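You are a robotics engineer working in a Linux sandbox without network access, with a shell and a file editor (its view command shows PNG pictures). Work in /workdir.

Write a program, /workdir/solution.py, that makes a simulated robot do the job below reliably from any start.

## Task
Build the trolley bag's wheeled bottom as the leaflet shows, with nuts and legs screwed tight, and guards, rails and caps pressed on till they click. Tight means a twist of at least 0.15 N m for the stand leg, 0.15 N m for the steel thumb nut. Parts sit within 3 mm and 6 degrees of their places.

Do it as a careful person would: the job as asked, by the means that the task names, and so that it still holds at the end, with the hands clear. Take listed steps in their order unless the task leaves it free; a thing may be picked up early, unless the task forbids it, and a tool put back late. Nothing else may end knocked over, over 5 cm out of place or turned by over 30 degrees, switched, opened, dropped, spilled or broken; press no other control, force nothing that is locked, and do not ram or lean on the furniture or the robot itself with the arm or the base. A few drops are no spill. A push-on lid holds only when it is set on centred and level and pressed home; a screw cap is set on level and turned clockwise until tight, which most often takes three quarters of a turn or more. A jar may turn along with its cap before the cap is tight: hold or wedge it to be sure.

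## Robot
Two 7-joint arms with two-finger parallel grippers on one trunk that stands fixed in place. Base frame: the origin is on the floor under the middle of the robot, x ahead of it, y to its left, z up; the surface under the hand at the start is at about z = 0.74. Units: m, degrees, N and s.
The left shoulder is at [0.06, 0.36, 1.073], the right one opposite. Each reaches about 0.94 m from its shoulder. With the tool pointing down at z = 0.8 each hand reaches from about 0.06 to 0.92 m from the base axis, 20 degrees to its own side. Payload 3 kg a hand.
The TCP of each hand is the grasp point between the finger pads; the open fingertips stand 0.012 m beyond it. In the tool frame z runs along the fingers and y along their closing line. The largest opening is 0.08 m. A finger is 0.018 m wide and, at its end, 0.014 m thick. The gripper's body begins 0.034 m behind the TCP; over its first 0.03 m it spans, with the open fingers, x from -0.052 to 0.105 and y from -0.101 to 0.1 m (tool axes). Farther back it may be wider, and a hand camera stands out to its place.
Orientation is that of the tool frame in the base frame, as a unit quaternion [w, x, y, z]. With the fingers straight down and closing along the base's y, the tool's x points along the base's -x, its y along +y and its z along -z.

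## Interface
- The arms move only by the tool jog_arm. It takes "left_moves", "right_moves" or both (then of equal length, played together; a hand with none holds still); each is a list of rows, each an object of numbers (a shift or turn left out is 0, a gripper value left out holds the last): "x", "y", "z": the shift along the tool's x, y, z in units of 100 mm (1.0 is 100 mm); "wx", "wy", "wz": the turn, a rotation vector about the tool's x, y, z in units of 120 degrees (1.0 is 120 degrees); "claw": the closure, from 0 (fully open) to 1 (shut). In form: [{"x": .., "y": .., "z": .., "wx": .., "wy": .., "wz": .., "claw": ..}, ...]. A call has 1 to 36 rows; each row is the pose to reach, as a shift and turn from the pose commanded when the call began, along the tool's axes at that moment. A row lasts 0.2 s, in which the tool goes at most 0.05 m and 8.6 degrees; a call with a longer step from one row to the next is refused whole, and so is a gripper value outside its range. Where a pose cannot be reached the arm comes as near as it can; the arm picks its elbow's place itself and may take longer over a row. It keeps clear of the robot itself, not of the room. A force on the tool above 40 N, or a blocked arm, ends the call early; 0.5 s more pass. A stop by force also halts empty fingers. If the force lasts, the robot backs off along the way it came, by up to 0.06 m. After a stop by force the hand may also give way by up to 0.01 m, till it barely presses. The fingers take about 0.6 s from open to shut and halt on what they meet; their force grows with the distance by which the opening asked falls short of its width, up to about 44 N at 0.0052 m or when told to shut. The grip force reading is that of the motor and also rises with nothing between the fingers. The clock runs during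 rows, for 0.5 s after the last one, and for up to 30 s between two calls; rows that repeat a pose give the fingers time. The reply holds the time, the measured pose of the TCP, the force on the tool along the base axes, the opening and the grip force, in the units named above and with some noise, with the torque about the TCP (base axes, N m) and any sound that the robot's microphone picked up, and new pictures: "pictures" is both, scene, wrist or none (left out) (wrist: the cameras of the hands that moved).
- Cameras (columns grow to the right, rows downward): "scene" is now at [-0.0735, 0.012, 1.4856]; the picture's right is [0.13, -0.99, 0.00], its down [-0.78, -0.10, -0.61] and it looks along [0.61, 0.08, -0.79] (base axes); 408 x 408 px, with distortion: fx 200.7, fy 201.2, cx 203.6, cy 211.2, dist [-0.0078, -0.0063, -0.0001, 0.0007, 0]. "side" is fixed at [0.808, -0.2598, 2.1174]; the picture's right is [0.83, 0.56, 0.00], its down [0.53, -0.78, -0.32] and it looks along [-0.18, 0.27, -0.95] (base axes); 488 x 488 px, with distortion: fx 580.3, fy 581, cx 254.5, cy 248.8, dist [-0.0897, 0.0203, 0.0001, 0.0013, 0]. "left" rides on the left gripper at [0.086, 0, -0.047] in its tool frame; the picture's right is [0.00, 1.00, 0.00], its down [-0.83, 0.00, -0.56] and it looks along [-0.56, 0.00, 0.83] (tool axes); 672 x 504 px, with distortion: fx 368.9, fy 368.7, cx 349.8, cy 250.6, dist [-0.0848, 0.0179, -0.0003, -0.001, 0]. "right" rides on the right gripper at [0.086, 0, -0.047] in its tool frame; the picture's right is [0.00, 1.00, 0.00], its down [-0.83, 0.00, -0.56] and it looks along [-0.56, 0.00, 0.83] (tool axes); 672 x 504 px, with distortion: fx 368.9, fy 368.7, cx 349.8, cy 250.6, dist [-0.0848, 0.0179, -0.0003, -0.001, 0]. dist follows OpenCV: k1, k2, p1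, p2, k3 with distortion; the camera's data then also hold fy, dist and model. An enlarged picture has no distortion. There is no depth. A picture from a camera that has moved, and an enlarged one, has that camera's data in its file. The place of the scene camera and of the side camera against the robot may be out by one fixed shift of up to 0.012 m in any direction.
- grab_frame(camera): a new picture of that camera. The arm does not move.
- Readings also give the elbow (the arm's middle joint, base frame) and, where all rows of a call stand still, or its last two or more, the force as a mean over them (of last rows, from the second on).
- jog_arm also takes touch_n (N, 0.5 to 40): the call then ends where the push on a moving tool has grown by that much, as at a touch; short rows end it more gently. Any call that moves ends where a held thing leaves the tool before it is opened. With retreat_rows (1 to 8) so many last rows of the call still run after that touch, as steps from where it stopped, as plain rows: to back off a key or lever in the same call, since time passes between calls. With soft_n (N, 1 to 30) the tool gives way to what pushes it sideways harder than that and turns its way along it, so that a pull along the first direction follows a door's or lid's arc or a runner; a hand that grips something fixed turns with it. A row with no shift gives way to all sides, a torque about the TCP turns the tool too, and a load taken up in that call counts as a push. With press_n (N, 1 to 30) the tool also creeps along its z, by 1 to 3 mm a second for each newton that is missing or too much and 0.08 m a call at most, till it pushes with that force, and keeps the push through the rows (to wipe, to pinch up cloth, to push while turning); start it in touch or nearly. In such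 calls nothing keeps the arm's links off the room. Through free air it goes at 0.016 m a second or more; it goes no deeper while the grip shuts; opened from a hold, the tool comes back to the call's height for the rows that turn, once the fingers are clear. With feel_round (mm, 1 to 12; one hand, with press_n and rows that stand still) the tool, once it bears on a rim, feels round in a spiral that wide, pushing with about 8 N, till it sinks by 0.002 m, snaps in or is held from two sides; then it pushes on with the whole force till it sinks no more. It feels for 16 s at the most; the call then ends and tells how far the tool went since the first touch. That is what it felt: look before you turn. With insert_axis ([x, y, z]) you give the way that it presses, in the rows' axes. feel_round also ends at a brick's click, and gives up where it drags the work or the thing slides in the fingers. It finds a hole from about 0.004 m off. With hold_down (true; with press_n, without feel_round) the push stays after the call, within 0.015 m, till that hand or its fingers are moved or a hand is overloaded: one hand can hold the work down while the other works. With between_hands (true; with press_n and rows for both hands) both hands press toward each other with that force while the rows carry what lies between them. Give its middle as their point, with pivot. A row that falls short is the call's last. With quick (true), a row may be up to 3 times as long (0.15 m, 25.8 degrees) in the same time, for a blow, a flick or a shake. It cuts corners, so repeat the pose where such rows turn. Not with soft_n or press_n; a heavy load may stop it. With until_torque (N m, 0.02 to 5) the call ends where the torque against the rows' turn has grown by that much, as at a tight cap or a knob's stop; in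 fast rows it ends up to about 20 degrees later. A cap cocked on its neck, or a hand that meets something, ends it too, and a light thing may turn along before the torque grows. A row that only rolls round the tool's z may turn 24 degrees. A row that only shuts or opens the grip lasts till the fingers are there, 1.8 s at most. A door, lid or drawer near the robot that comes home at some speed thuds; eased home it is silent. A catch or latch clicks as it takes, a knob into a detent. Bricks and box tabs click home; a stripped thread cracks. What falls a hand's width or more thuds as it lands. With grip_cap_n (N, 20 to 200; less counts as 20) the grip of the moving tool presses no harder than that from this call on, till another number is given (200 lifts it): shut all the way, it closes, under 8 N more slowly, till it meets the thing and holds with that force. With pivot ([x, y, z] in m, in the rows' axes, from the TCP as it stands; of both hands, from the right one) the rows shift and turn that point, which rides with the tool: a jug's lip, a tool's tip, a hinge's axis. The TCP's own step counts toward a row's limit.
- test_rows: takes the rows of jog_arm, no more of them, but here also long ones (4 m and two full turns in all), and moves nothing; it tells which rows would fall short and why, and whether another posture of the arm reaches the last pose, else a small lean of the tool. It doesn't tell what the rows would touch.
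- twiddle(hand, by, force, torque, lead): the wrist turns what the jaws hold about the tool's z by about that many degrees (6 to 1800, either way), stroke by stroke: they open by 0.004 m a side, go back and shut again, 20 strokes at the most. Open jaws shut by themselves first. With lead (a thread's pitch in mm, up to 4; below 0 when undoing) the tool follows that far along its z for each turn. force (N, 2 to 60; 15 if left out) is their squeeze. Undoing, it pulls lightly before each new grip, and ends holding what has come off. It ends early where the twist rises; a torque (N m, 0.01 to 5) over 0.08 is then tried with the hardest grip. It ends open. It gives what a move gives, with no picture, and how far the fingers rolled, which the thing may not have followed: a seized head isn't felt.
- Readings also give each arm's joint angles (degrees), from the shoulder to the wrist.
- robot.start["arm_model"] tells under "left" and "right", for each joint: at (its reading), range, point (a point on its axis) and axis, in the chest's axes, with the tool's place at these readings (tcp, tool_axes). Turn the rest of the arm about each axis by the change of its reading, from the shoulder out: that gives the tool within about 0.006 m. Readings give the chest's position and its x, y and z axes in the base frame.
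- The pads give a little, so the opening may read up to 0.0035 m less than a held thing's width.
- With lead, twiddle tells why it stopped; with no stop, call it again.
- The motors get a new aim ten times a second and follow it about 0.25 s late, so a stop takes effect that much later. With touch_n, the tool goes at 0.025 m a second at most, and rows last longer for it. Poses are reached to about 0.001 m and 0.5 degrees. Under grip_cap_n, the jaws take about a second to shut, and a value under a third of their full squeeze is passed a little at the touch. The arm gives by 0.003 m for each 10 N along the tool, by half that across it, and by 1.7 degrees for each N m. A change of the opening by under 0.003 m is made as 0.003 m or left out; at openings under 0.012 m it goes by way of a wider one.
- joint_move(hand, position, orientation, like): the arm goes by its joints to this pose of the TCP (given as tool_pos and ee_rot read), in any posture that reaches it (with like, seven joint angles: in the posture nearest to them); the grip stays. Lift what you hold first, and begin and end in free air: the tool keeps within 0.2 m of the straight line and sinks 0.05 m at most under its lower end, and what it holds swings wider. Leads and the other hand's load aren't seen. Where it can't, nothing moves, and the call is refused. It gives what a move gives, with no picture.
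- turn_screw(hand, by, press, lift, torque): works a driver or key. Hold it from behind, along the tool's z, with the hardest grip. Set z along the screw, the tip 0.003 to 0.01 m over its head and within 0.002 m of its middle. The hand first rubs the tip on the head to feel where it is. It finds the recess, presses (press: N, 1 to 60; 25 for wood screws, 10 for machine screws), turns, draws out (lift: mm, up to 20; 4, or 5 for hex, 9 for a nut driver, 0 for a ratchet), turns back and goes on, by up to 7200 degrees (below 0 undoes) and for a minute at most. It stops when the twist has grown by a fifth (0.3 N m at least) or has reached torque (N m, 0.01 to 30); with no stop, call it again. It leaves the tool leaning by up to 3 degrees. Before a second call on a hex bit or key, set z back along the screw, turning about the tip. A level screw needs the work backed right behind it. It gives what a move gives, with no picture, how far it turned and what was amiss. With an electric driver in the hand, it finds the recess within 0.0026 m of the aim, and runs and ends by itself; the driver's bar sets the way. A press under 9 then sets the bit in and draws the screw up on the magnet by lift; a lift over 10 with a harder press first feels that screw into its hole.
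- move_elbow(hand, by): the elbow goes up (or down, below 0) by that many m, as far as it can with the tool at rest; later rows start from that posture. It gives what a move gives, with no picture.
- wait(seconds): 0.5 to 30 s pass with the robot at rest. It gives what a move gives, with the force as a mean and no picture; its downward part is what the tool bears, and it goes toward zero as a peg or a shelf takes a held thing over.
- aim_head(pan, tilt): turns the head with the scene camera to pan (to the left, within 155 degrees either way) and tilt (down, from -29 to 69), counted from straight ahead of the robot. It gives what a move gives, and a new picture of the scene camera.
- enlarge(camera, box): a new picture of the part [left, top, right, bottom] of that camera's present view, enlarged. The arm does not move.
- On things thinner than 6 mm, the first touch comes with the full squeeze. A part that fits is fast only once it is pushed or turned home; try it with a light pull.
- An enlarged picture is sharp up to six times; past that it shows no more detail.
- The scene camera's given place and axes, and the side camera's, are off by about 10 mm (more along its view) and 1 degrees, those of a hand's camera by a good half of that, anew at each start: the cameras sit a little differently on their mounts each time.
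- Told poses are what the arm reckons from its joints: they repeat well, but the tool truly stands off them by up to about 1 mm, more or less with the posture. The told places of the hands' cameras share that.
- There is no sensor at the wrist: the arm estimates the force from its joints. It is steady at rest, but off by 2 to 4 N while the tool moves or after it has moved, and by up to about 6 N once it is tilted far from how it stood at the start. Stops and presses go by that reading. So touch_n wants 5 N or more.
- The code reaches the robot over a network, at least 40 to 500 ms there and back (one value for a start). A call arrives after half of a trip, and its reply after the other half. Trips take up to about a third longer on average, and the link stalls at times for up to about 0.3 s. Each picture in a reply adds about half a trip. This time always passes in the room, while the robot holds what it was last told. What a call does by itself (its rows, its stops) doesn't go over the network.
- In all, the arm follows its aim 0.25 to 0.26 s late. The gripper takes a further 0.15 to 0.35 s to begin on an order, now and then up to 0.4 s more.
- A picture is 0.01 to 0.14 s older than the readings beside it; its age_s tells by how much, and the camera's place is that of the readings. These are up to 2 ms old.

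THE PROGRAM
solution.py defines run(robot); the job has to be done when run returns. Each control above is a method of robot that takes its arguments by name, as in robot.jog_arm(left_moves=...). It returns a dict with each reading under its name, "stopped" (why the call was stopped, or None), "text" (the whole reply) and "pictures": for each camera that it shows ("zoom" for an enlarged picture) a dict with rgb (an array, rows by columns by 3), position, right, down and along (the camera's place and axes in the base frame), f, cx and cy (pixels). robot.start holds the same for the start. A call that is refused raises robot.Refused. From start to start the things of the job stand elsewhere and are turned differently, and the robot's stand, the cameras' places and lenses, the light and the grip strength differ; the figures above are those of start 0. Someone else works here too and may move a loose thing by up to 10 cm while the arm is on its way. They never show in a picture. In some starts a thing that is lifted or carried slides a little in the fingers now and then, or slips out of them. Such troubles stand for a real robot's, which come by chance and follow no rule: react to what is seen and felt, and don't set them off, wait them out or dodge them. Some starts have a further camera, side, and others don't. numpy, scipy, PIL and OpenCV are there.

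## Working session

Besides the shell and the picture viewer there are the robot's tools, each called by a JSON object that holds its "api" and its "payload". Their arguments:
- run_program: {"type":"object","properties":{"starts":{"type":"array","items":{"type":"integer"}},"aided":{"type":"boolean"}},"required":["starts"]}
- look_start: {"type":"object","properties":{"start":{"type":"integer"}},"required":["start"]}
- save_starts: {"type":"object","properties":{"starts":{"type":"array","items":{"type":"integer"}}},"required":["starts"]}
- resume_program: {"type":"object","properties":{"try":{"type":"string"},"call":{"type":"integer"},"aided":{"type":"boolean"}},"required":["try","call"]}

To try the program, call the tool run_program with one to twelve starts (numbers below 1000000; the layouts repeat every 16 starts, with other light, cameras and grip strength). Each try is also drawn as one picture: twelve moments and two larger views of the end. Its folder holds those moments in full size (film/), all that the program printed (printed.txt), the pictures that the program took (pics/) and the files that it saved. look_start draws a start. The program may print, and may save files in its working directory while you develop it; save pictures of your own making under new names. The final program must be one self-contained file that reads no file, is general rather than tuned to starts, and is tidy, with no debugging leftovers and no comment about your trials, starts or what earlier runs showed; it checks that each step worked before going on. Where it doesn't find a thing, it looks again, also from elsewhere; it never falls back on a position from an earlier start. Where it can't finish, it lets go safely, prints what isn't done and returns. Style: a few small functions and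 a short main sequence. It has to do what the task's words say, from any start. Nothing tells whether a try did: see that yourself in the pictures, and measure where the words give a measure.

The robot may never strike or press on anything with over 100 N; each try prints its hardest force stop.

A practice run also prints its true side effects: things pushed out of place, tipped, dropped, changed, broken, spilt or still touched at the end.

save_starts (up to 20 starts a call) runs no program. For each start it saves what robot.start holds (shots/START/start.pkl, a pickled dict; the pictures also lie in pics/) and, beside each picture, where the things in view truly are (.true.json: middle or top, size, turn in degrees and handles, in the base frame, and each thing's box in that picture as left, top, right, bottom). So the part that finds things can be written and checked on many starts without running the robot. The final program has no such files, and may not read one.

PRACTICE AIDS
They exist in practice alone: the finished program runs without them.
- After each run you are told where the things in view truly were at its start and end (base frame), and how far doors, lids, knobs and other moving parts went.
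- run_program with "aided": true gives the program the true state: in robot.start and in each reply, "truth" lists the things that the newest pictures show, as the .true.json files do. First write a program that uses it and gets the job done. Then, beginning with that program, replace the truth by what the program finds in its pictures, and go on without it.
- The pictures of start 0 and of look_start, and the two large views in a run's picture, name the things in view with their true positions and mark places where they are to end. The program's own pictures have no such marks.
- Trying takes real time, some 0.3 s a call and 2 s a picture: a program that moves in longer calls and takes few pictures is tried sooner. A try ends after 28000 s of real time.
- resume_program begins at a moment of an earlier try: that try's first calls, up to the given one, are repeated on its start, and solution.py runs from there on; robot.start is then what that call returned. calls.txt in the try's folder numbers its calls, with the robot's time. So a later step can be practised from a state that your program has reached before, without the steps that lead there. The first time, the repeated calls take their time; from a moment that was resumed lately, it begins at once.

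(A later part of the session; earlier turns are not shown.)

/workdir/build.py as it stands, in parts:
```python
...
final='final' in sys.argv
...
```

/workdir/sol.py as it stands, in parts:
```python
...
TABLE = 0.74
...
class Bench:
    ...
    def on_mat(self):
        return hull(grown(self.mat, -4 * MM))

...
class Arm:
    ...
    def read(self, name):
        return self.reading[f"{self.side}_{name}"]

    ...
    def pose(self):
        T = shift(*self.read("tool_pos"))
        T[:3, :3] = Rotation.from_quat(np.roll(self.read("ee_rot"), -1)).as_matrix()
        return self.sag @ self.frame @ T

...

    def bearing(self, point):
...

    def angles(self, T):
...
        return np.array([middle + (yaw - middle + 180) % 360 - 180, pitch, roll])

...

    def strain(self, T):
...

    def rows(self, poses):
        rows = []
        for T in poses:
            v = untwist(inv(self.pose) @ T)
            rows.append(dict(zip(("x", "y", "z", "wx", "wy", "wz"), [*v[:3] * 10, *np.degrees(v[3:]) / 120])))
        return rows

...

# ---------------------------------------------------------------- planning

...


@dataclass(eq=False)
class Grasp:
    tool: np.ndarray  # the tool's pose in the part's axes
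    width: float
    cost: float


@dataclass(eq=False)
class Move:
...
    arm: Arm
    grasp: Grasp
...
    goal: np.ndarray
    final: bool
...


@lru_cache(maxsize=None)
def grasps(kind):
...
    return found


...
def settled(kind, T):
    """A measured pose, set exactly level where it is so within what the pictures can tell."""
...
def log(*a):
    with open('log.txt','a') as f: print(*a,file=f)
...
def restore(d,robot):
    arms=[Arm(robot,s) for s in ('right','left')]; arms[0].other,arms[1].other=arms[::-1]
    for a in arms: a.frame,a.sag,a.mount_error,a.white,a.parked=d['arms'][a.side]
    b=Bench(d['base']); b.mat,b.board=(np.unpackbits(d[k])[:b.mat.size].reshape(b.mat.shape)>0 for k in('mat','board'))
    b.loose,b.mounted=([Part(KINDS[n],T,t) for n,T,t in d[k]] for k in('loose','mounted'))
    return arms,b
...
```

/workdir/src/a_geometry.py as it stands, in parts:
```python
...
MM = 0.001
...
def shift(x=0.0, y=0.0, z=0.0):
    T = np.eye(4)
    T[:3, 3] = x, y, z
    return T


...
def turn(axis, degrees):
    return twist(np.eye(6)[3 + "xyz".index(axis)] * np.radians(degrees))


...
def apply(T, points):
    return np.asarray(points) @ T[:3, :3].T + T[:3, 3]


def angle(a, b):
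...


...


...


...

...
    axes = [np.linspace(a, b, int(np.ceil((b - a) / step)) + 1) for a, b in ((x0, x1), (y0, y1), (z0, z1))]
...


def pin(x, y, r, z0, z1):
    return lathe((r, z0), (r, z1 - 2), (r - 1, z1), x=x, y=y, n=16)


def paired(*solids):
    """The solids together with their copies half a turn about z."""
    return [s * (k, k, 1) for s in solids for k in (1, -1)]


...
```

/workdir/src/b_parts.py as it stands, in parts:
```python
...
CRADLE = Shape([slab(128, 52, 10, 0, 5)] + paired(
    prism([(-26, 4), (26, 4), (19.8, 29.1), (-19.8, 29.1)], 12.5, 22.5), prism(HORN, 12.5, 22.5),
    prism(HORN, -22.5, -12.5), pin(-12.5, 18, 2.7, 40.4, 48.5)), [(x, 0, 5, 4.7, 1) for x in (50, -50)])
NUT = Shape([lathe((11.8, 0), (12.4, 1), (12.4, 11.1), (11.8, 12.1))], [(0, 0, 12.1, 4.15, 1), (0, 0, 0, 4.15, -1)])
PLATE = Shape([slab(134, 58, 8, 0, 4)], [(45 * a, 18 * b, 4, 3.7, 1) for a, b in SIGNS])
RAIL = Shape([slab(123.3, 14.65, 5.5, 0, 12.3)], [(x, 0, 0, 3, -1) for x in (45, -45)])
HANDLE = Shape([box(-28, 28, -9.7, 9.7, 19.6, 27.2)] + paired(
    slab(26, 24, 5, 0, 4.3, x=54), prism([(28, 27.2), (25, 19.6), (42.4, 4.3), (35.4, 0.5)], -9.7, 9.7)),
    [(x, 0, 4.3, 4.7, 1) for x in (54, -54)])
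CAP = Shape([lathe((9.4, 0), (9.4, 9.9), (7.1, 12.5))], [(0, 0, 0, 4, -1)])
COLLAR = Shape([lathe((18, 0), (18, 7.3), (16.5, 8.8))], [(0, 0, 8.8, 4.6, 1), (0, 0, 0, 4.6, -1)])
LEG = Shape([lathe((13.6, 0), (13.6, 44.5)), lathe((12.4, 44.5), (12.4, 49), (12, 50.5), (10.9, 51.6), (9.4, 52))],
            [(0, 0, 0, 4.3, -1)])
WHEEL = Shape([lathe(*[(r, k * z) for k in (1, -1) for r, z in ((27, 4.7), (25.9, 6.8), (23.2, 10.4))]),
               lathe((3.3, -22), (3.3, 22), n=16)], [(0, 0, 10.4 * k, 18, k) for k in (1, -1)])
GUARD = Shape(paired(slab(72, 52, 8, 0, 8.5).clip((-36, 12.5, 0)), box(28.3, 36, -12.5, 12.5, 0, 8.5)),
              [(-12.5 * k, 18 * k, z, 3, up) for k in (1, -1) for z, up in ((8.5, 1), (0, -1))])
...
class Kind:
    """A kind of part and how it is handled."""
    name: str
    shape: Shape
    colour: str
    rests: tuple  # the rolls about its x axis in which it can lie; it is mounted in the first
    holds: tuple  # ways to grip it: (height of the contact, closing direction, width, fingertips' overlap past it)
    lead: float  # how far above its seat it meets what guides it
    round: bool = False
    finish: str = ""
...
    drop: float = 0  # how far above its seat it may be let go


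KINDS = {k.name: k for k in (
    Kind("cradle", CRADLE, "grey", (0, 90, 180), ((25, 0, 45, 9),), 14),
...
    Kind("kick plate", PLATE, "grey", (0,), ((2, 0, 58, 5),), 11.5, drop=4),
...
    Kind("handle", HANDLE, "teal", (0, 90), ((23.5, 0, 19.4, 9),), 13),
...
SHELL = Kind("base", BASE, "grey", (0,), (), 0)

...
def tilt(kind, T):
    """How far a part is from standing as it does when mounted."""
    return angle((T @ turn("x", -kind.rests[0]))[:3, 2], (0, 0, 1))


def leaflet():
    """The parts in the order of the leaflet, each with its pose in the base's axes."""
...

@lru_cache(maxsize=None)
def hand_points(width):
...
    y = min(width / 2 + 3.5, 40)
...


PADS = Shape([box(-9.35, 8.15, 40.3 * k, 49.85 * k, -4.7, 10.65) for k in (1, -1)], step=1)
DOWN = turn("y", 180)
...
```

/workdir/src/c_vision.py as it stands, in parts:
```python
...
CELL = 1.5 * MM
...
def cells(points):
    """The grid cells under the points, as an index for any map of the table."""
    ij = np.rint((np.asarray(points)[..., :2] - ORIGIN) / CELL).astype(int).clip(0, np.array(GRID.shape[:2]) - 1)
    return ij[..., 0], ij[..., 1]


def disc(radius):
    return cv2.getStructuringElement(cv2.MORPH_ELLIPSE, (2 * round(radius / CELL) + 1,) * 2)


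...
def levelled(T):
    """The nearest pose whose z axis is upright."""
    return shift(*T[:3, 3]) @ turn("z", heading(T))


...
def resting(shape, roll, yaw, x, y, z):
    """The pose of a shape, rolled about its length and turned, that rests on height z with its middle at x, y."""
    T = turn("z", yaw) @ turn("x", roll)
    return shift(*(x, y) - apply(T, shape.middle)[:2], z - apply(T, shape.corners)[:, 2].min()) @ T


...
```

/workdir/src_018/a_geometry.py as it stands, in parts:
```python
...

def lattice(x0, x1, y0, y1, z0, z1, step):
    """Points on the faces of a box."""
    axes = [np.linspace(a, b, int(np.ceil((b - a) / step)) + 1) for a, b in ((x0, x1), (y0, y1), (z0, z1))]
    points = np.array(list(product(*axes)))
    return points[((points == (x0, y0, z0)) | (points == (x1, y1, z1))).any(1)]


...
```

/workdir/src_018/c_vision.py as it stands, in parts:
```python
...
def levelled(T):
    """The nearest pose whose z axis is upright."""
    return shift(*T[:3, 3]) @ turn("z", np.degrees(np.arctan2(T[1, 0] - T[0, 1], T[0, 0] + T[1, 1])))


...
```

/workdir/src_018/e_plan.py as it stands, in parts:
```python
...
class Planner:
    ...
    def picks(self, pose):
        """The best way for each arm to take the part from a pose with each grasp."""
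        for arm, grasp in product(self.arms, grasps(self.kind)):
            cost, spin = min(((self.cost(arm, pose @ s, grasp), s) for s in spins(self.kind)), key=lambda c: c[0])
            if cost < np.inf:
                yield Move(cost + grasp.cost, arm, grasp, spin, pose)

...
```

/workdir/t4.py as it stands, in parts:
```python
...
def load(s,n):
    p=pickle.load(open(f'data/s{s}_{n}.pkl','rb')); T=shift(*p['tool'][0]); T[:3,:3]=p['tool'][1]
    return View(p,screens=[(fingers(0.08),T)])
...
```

```bash
cd /workdir
cp -r src src_018 && python3 - <<'E'
s=open('src/b_parts.py').read()
a=s.index('    lead: float'); b=s.index('SHELL = Kind')
s=s[:a]+'''    lead: float  # how far above its seat it meets what guides it
    round: bool = False
    finish: str = ""
    lean: int = 40  # how far the hand may lean on it, about the fingers' closing line
    drop: float = 0  # how far above its seat it may be let go


KINDS = {k.name: k for k in (
    Kind("cradle", CRADLE, "grey", (0, 90, 180), ((25, 0, 45, 9),), 14),
    Kind("nut", NUT, "grey", (0, 90), ((6, 0, 24.6, 3),), 9, True, "screw", 90),
    Kind("kick plate", PLATE, "grey", (0,), ((2, 0, 58, 5),), 11.5, drop=4),
    Kind("rail", RAIL, "grey", (0, 90, 180), ((6.5, 0, 14.7, 5),), 7.5, False, "click"),
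    Kind("handle", HANDLE, "teal", (0, 90), ((23.5, 0, 19.4, 9),), 13),
    Kind("cap", CAP, "red", (0, 90, 180), ((6, 0, 18.8, 4.5),), 8.7, True, "click", 180),
    Kind("collar", COLLAR, "red", (0, 90, 180), ((4.4, 0, 35.4, 3.4),), 18, True, "", 180),
    Kind("leg", LEG, "grey", (0, 90, 180), ((36, 0, 26.6, 9),), 9, True, "screw", 180),
    Kind("wheel", WHEEL, "orange", (90, 30), ((21, 0, 20.8, 6), (0, 90, 54, 6)), 17, True, drop=2),
    Kind("guard", GUARD, "red", (0, 90, 180), ((4.3, 0, 52, 3.3), (4.3, 90, 72, 3.3)), 18, False, "click", 180))}
'''+s[b:]
a=s.index('@lru_cache(maxsize=None)\ndef hand_points'); b=s.index('PADS = ')
s=s[:a]+'''@lru_cache(maxsize=None)
def hand_points(width):
    """Points on the hand's underside and edges, with its fingers opened to pass a thing of this width in mm."""
    y = min(width / 2 + 3.5, 40)
    finger = [cage(-9, 9, y, y + 14, -9, 12, 2.5), cage(-10, 10, y + 8, y + 19, -19, -9, 5),
              cage(-11, 11, y + 10, y + 26, -34, -19, 6)]
    body = [cage(-23, 23, -103, 103, -110, -33.5, 8), cage(-54, -22, -19, 19, -84, -41, 9),
            cage(78, 108, -24, 24, -85, -49, 9), cage(-48, 48, -48, 48, -160, -110, 25),
            cage(-60, 60, -60, 60, -280, -160, 40)]
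    return (np.vstack(paired(*finger) + body) * MM).astype(np.float32)


'''+s[b:]
open('src/b_parts.py','w').write(s)
s=open('src/a_geometry.py').read()
a=s.index('def lattice'); b=s.index('def pin(')
s=s[:a]+'''def cage(x0, x1, y0, y1, z0, z1, step):
    """Points on the face z1 of a box and on the edges that lead away from it."""
    axes = [np.linspace(a, b, int(np.ceil((b - a) / step)) + 1) for a, b in ((x0, x1), (y0, y1), (z0, z1))]
    x, y, z = np.array(list(product(*axes))).T
    return np.c_[x, y, z][(z == z1) | (np.isin(x, (x0, x1)) & np.isin(y, (y0, y1)))]


'''+s[b:]
s=s.replace('''def angle(a, b):
    return np.degrees(np.arctan2(norm(np.cross(a, b)), np.dot(a, b)))
''','''def angle(a, b):
    return np.degrees(np.arctan2(norm(np.cross(a, b), axis=-1), np.dot(a, b)))


def heading(T):
    """How far a pose is turned about the upright axis."""
    return np.degrees(np.arctan2(T[1, 0] - T[0, 1], T[0, 0] + T[1, 1]))


def unit(v):
    return v / norm(v, axis=-1, keepdims=True)
''')
open('src/a_geometry.py','w').write(s)

s=open('src/d_motion.py').read()
a=s.index('    def bearing'); b=s.index('    def rows')
s=s[:a]+'''    def bearing(self, point):
        return np.degrees(np.arctan2(point[..., 1] - self.shoulder[1], point[..., 0] - self.shoulder[0]))

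    def angles(self, T):
        """Yaw, pitch and roll of tool poses, the yaw counted within the wrist's range."""
        yaw, pitch, roll = np.degrees([np.arctan2(-T[..., 1, 0], -T[..., 0, 0]), np.arcsin(T[..., 2, 0]),
                                       np.arctan2(T[..., 2, 1], -T[..., 2, 2])])
        middle = self.bearing(T[..., :3, 3]) - 45 * self.sign
        return np.array([middle + (yaw - middle + 180) % 360 - 180, pitch, roll])

    def wrist(self, T, upward=1):
        """The middle of the wrist at tool poses; it stands out from the tool's axis toward the shoulder."""
        axis = T[..., :3, 2]
        top = T[..., :3, 3] - 0.207 * axis
        way = (self.shoulder - top) * (1, 1, upward)
        return top + 0.088 * unit(way - np.sum(way * axis, -1, keepdims=True) * axis)

    def strain(self, T):
        """How awkward tool poses are: 0 is easy, and over 1 is out of reach."""
        stretch = norm(self.wrist(T) - self.shoulder, axis=-1)
        spin = abs(self.angles(T)[0] - self.bearing(T[..., :3, 3]) + 45 * self.sign)
        spin = spin + (angle(T[..., :3, 2], (0, 0, -1)) - 10).clip(0, 40)
        return np.max([(stretch - 0.66) / 0.048, (0.3 - stretch) / 0.1, (spin - 110) / 45], 0).clip(0)

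'''+s[b:]
open('src/d_motion.py','w').write(s)

open('src/e_plan.py','w').write('''

# ---------------------------------------------------------------- planning

STOP_COST = 10
EDGE_SPOTS = [(x, k * (145 - d)) for k in (1, -1) for d in (15, 19) for x in (-42, -50)]
EDGE_SPOTS += [(d - 105, y) for d in (15, 19) for y in (-70, 0, 70)]
SPOTS = EDGE_SPOTS + [(x, y) for x in (-6, 60) for y in (0, 50, -50)] + [(-150, y) for y in (0, 50, -50, 100, -100)]


@dataclass(eq=False)
class Grasp:
    tool: np.ndarray  # the tool's pose in the part's axes
    width: float
    cost: float


@dataclass(eq=False)
class Move:
    """An arm takes a part with a grasp and puts it at a goal, which is its seat if the move is final."""
    arm: Arm
    grasp: Grasp
    spin: np.ndarray  # the turn of the part onto itself that brings it under the grasp
    goal: np.ndarray
    final: bool
    stroke: float = 0  # how far the hand can turn the part on its seat


@lru_cache(maxsize=None)
def grasps(kind):
    """The grasps for a kind. A leaning finger grips with its lower corner, and at the upper end of the part."""
    found, upright, middle = [], turn("x", -kind.rests[0]), kind.shape.middle[2] / MM
    leans = range(-min(kind.lean, 170), kind.lean + 1, 10)
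    rolls = (0, 5, -5) if kind.lean < 90 and not kind.round else (0,)
    for (n, (z, yaw, width, over)), lean, roll, depth in product(enumerate(kind.holds), leans, rolls, (1, 0.6, 0.2)):
        height = middle + (z - middle) * np.clip(2 * np.cos(np.radians(lean)), -1, 1)
        corner = 5 * np.sin(np.radians(2 * lean)) * (height < 10)
        reach = depth * over + width / 2 * abs(np.radians(roll)) - 12
        tool = shift(z=height * MM) @ turn("z", yaw) @ turn("y", lean) @ turn("x", roll) @ DOWN
        found.append(Grasp(upright @ tool @ shift(corner * MM, 0, reach * MM), width, 3 * (1 - depth + n + abs(roll))))
    return found


def spins(kind):
    """The turns that leave a part looking the same and standing the same way."""
    stance = turn("x", kind.rests[0])
    step = 15 if kind.round and kind.rests[0] == 0 else 180
    return np.array([inv(stance) @ turn("z", a) @ stance for a in range(0, 360, step)])


class Planner:
    """Chooses arms and grasps for one part among the other things on the bench; later attempts choose more freely."""

    def __init__(self, arms, bench, part, attempt=0):
        self.arms, self.bench, self.kind = arms, bench, part.kind
        self.grasps, self.spins = grasps(part.kind), spins(part.kind)
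        self.grasp_costs = np.array([g.cost for g in self.grasps])
        self.whim = lambda shape, rng=np.random.default_rng(attempt): min(attempt, 4) * rng.random(shape)
        heights = bench.heights(without=part).astype(np.float32)
        self.margins = [(cv2.dilate(heights, disc(m * CELL)), cost) for m, cost in ((0, 5), (1, 1.5), (3, 0))]
        self.wrist_floor = cv2.dilate(heights, np.ones((61, 61))) + 0.07

    def crowding(self, tools, width):
        """What it costs that the hand comes near things at these poses; infinite where it touches them."""
        costs, i = np.full(len(tools), np.inf), np.arange(len(tools))
        tools = tools.astype(np.float32)
        points = hand_points(width) @ tools[:, :3, :3].transpose(0, 2, 1) + tools[:, None, :3, 3]
        for heights, cost in self.margins:
            i = i[(points[i, :, 2] - heights[cells(points[i])]).min(1) > 0.6 * MM]
            costs[i] = cost
        return costs

    def effort(self, arm, tools):
        """What it costs an arm to stand at these poses and to rise from them; infinite where it cannot."""
        strain, wrist = np.maximum(arm.strain(tools), arm.strain(shift(z=0.08) @ tools)), arm.wrist(tools, upward=0)
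        cost = 3 * strain ** 2 + abs(arm.angles(tools)[0] - arm.bearing(tools[:, :3, 3])) / 120
        return np.where((strain <= 1) & (wrist[:, 2] > self.wrist_floor[cells(wrist)]), cost, np.inf)

    def costs(self, poses, lean_cost=lambda lean: lean / 15, steepest=64):
        """The cost of holding the part at each pose with each arm and each grasp."""
        costs = np.full((len(poses), len(self.arms), len(self.grasps)), np.inf)
        for g, grasp in enumerate(self.grasps):
            tools = poses @ grasp.tool
            lean = angle(tools[:, :3, 2], (0, 0, -1))
            i = np.flatnonzero((lean < steepest) & (abs(tools[:, 2, 1]) < 0.62))
            costs[i, :, g] = np.transpose([self.effort(arm, tools[i]) + lean_cost(lean[i]) for arm in self.arms])
            i = i[costs[i, :, g].min(1) < np.inf]
            costs[i, :, g] += self.crowding(tools[i], grasp.width)[:, None]
        return costs + self.whim(costs.shape)

    def mountings(self, seat):
        """The costs at the seat by (stroke, spin, arm, grasp), and those strokes."""
        poses = shift(z=self.kind.drop * MM) @ seat @ self.spins
        if self.kind.finish != "screw":
            return self.costs(poses, lambda lean: lean / 6, 41)[None], [0]
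        costs, steps = self.costs(poses, lambda lean: lean ** 2 / 14, 21), np.arange(3, 11)
        return np.array([np.max([np.roll(costs, k, 0) for k in range(n + 1)], 0) + 12 / n for n in steps]), 15 * steps

    def stands(self):
        """The ways to lay the part on a free and flat spot, each as the list of poses that look the same."""
        shape, ground, found = self.kind.shape, self.bench.ground(), []
        lowest, highest = cv2.erode(ground, disc(3 * CELL)), self.margins[-1][0]
        for spot, roll in product(SPOTS, self.kind.rests[:3 if self.kind.lean > 60 else 1]):
            x, y, _ = apply(self.bench.base, np.array([*spot, 0]) * MM)
            z = ground[cells((x, y))]
            for yaw in range(0, 360 if roll % 180 else 1 if self.kind.round else 180, 15):
                poses = resting(shape, roll, heading(self.bench.base) + yaw, x, y, z) @ self.spins
                under = cells(apply(poses[0], shape.points))
                if highest[under].max() - lowest[under].min() < MM:
                    found.append(poses[abs(poses[:, 2, 1]) < 0.01] if len(poses) > 2 else poses)
        return found

    def next_move(self, pose, seat):
        """The first move on the cheapest way from a pose to the seat, or None."""
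        picks, (mountings, strokes) = self.costs(pose @ self.spins), self.mountings(seat)
        start, finish = picks.min(0) + self.grasp_costs, mountings.min((0, 1))
        onward, stands = finish, []
        if (start + finish).min() > start.min() + finish.min() + STOP_COST - 2 or finish.min() == np.inf:
            stands = self.stands() if start.min() < np.inf and finish.min() < np.inf else []
        if stands:
            places = np.split(self.costs(np.concatenate(stands)), np.cumsum([len(s) for s in stands])[:-1])
            rests = np.array([p.min(0) for p in places])
            for _ in range(3):
                stops = rests + STOP_COST + (rests + self.grasp_costs + onward).min((1, 2), keepdims=True)
                onward = np.minimum(finish, stops.min(0))
        a, g = np.unravel_index((start + onward).argmin(), start.shape)
        log("cost", round((start + onward)[a, g], 1), "direct", round((start + finish).min(), 1), "start", round(start.min(), 1), "finish", round(finish.min(), 1), len(stands))  #DEV
        if start[a, g] + onward[a, g] == np.inf:
            return None
        pick = self.arms[a], self.grasps[g], self.spins[picks[:, a, g].argmin()]
        if onward[a, g] < finish[a, g]:
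            n = stops[:, a, g].argmin()
            return Move(*pick, stands[n][places[n][:, a, g].argmin()], False)
        k, s = np.unravel_index(mountings[..., a, g].argmin(), mountings.shape[:2])
        return Move(*pick, seat @ self.spins[s], True, strokes[k])
''')
s=open('src/c_vision.py').read()
s=s.replace('turn("z", np.degrees(np.arctan2(T[1, 0] - T[0, 1], T[0, 0] + T[1, 1])))','turn("z", heading(T))')
open('src/c_vision.py','w').write(s)
E
cat > t27.py <<'E'
from sol import *
import pickle,time,sys
class R: start={}
import sol
sol.log=lambda *a:print('     ',*a)
def chain(arms,b,part,seat):
    for k in range(5):
        t=time.time(); m=Planner(arms,b,part).next_move(part.pose,b.base@seat.pose)
        if not m: print('   NONE'); return
        T0=part.pose@m.spin@m.grasp.tool; T1=m.goal@m.grasp.tool
        print('  ',m.arm.side,m.final,'pick',m.arm.angles(T0).round(),'place',m.arm.angles(T1).round(),(apply(inv(b.base)@m.goal,part.shape.middle)*1e3).round(),'tilt',round(tilt(part.kind,m.goal)),'gc',round(m.grasp.cost,1),m.stroke,'%.1fs'%(time.time()-t))
        if m.final: return
        part.pose=settled(part.kind,m.goal)
if __name__=='__main__':
  for run,st in [a.split(':') for a in sys.argv[1:]]:
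    d=pickle.load(open(f'runs/018_start{run}/state_{st}.pkl','rb')); seat=leaflet()[int(st)]
    n=sum(p[0]==seat.kind.name and p[2]>.5 for p in d['loose'])
    for i in range(n):
        arms,b=restore(d,R)
        part=[p for p in b.loose if p.kind is seat.kind and p.trust>.5][i]
        part.pose=settled(part.kind,part.pose); print(run,st,part.kind.name,(part.middle*1e3).round(),round(tilt(part.kind,part.pose)))
        chain(arms,b,part,seat)
E
python3 build.py && python3 -c "
from sol import *; print(len(hand_points(20)))" && python3 t27.py 0:14 8:14 6:14 13:14 8:10 13:10
```

```text
709
0 14 leg [516. 309. 761.] 95
      cost 32.7 direct inf start 3.6 finish 1.9 188
   left False pick [72.  5.  0.] place [-33.  10.   0.] [ -6. -50.  14.] tilt 90 gc 2.4 0 1.6s
      cost 18.4 direct inf start 1.2 finish 1.9 188
   left False pick [-33. -30.   0.] place [-93.  60.   0.] [-150. -100.   -2.] tilt 0 gc 0 0 1.5s
      cost 1.9 direct 1.9 start 0.1 finish 1.9 0
   left True pick [-48.  -0.   0.] place [57. -0.  0.] [-76. 108.  35.] tilt 0 gc 0 150 0.3s
0 14 leg [445. 334. 775.] 0
      cost 1.9 direct 1.9 start 0.0 finish 1.9 0
   left True pick [-2. -0.  0.] place [57. -0.  0.] [-76. 108.  35.] tilt 0 gc 0 150 0.3s
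8 14 leg [485. 292. 760.] 91
      cost 21.5 direct inf start 0.6 finish 1.9 189
   left False pick [-69.  41.  -0.] place [-90. -50.   0.] [-6. 50. 26.] tilt 0 gc 2.4 0 1.5s
      cost 2.0 direct 2.0 start 0.0 finish 1.9 0
   left True pick [-30.  -0.   0.] place [45. -0.  0.] [-76. 108.  35.] tilt 0 gc 0 150 0.4s
8 14 leg [555. 308. 760.] 92
      cost 29.9 direct inf start 0.6 finish 1.9 189
   left False pick [-60.   2.  -0.] place [-135.   -0.   -0.] [-150.  -50.  -14.] tilt 90 gc 0 0 1.5s
      cost 18.5 direct inf start 0.0 finish 1.9 189
   right False pick [ 45. -30.   0.] place [120.  60.   0.] [-150.   50.   -2.] tilt 0 gc 0 0 1.4s
      cost 1.9 direct 1.9 start 0.0 finish 1.9 0
   left True pick [-30.  -0.   0.] place [45. -0.  0.] [-76. 108.  35.] tilt 0 gc 0 150 0.3s
6 14 leg [614. 343. 762.] 96
      cost 30.1 direct inf start 0.7 finish 1.9 122
   left False pick [-54.   6.  -0.] place [-105.   -0.   -0.] [-150. -100.  -14.] tilt 90 gc 0 0 1.0s
      cost 18.7 direct inf start 0.3 finish 1.9 122
   left False pick [-105.   40.   -0.] place [-15. -50.   0.] [-86.   0.  26.] tilt 0 gc 0 0 1.0s
      cost 2.0 direct 2.0 start 0.2 finish 1.9 0
   left True pick [-0. -0.  0.] place [60. -0.  0.] [-76. 108.  35.] tilt 0 gc 0 150 0.3s
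6 14 leg [753. 429. 761.] 95
      cost 31.8 direct inf start 2.4 finish 1.9 122
   left False pick [-70.   5.  -0.] place [-105.   -0.   -0.] [-150. -100.  -14.] tilt 90 gc 0 0 1.1s
      cost 18.7 direct inf start 0.3 finish 1.9 122
   left False pick [-105.   40.   -0.] place [-15. -50.   0.] [-86.   0.  26.] tilt 0 gc 0 0 1.1s
      cost 2.0 direct 2.0 start 0.2 finish 1.9 0
   left True pick [-0. -0.  0.] place [60. -0.  0.] [-76. 108.  35.] tilt 0 gc 0 150 0.3s
13 14 leg [533. 206. 762.] 95
      cost 20.3 direct inf start 0.6 finish 1.9 190
   left False pick [ 13. -35.   0.] place [-108.   60.    0.] [-150.    0.   -2.] tilt 0 gc 1.2 0 1.5s
      cost 1.9 direct 1.9 start 0.0 finish 1.9 0
   left True pick [-48.  -0.   0.] place [42. -0.  0.] [-76. 108.  35.] tilt 0 gc 0 150 0.4s
13 14 leg [589. 200. 760.] 91
      cost 29.6 direct inf start 0.3 finish 1.9 190
   left False pick [13.  1. -0.] place [-138.   -0.   -0.] [-150.    0.  -14.] tilt 90 gc 0 0 1.6s
      cost 18.5 direct inf start 0.0 finish 1.9 190
   right False pick [ 42. -30.   0.] place [117.  60.   0.] [-150.  100.   -2.] tilt 0 gc 0 0 1.6s
      cost 1.9 direct 1.9 start 0.0 finish 1.9 0
   left True pick [-33.  -0.   0.] place [42. -0.  0.] [-76. 108.  35.] tilt 0 gc 0 150 0.3s
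8 10 cap [ 486. -217.  754.] 0
      cost 1.6 direct 1.6 start 0.0 finish 0.4 0
   right True pick [15. -0.  0.] place [90. -0.  0.] [-58.  54.  11.] tilt 0 gc 1.2 0 0.3s
8 10 cap [522. -83. 748.] 178
      cost inf direct inf start inf finish 0.4 0
   NONE
13 10 cap [ 502. -308.  754.] 0
      cost 0.5 direct 0.5 start 0.1 finish 0.4 0
   right True pick [-0. -0.  0.] place [87. -0.  0.] [-58.  54.  11.] tilt 0 gc 0 0 0.3s
13 10 cap [ 478. -175.  748.] 177
      cost 50.2 direct inf start 0.2 finish 0.4 547
   left False pick [-56.   3.   0.] place [-33.  -0.  -0.] [-90.  70.   6.] tilt 180 gc 0 0 2.7s
      cost 39.9 direct inf start 0.0 finish 0.4 547
   right False pick [147.  60.   0.] place [ 42. -30.  -0.] [-90. -70.   9.] tilt 90 gc 2.4 0 2.6s
      cost 20.6 direct inf start 0.1 finish 0.4 547
   left False pick [-138.  -30.    0.] place [-153.   60.    0.] [-86. -70.   6.] tilt 0 gc 2.4 0 2.7s
      cost 0.4 direct 0.4 start 0.0 finish 0.4 0
   right True pick [27. -0.  0.] place [87. -0.  0.] [-58.  54.  11.] tilt 0 gc 0 0 0.3s
```

```bash
cd /workdir && cat > t28.py <<'E'
from sol import *
import pickle,sys
class R: start={}
ims=[]
for a in sys.argv[1:]:
    run,st=a.split(':')
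    d=pickle.load(open(f'runs/{run}/state_{st}.pkl','rb')); arms,b=restore(d,R)
    print([(p.kind.name,round(p.trust,2),(apply(inv(b.base),p.middle)*1e3).round()[:2].tolist()) for p in b.loose])
    h=b.heights(); im=cv2.applyColorMap((np.sqrt(((h-TABLE)/0.15).clip(0,1))*255).astype(np.uint8),cv2.COLORMAP_TURBO)
    im[~b.on_mat()]//=2
    i,j=cells(b.base[:3,3]); im=im[max(0,i-190):i+260,max(0,j-380):j+380][::-1,::-1]; ims.append(np.pad(im,((0,450-im.shape[0]),(0,760-im.shape[1]),(0,0))))
while len(ims)%2: ims.append(ims[0]*0)
cv2.imwrite('v/a.png',np.vstack([np.hstack(ims[k:k+2]) for k in range(0,len(ims),2)]))
E
python3 t28.py 018_start8:10 018_start6:2 018_start13:14 018_start0:14
```

```text
[('nut', 1.0, [-18.0, 108.0]), ('nut', 0.38, [271.0, -202.0]), ('leg', 0.76, [-145.0, 226.0]), ('guard', 0.82, [-48.0, 389.0]), ('collar', 0.71, [-121.0, 296.0]), ('collar', 0.67, [-110.0, 465.0]), ('guard', 0.86, [-49.0, 302.0]), ('wheel', 0.71, [19.0, 214.0]), ('leg', 0.72, [-75.0, 241.0]), ('wheel', 0.59, [109.0, 214.0]), ('cap', 0.93, [-145.0, -284.0]), ('cap', 0.87, [-109.0, -151.0])]
[('nut', 0.68, [125.0, -412.0]), ('handle', 0.78, [-60.0, -254.0]), ('kick plate', 0.75, [118.0, -254.0]), ('rail', 0.91, [46.0, -255.0]), ('rail', 0.7, [-3.0, -255.0]), ('nut', 0.81, [-157.0, -389.0]), ('nut', 0.79, [-68.0, -437.0]), ('nut', 0.77, [-99.0, -374.0]), ('cap', 0.84, [-126.0, -220.0]), ('cap', 0.85, [-125.0, -280.0]), ('nut', 0.47, [244.0, -107.0]), ('guard', 0.87, [-39.0, 411.0]), ('guard', 0.82, [-46.0, 300.0]), ('collar', 0.78, [-161.0, 359.0]), ('collar', 0.73, [-148.0, 463.0]), ('leg', 0.78, [-112.0, 222.0]), ('wheel', 0.67, [22.0, 211.0]), ('wheel', 0.72, [112.0, 211.0]), ('leg', 0.78, [27.0, 306.0])]
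[('rail', 0.71, [342.0, -281.0]), ('rail', 0.77, [4.0, -264.0]), ('rail', 0.62, [215.0, -236.0]), ('rail', 0.47, [-98.0, 15.0]), ('nut', 0.71, [239.0, 147.0]), ('wheel', 0.79, [5.0, 201.0]), ('wheel', 0.8, [94.0, 206.0]), ('cap', 0.83, [-149.0, -164.0]), ('guard', 0.89, [-74.0, 375.0]), ('guard', 0.89, [-69.0, 287.0]), ('leg', 0.8, [-114.0, 218.0]), ('leg', 0.78, [-58.0, 215.0])]
[('wheel', 0.62, [103.0, 215.0]), ('wheel', 0.57, [14.0, 211.0]), ('leg', 0.59, [-67.0, 180.0]), ('guard', 0.8, [-60.0, 293.0]), ('leg', 0.57, [-140.0, 200.0]), ('guard', 0.74, [-65.0, 381.0])]
```

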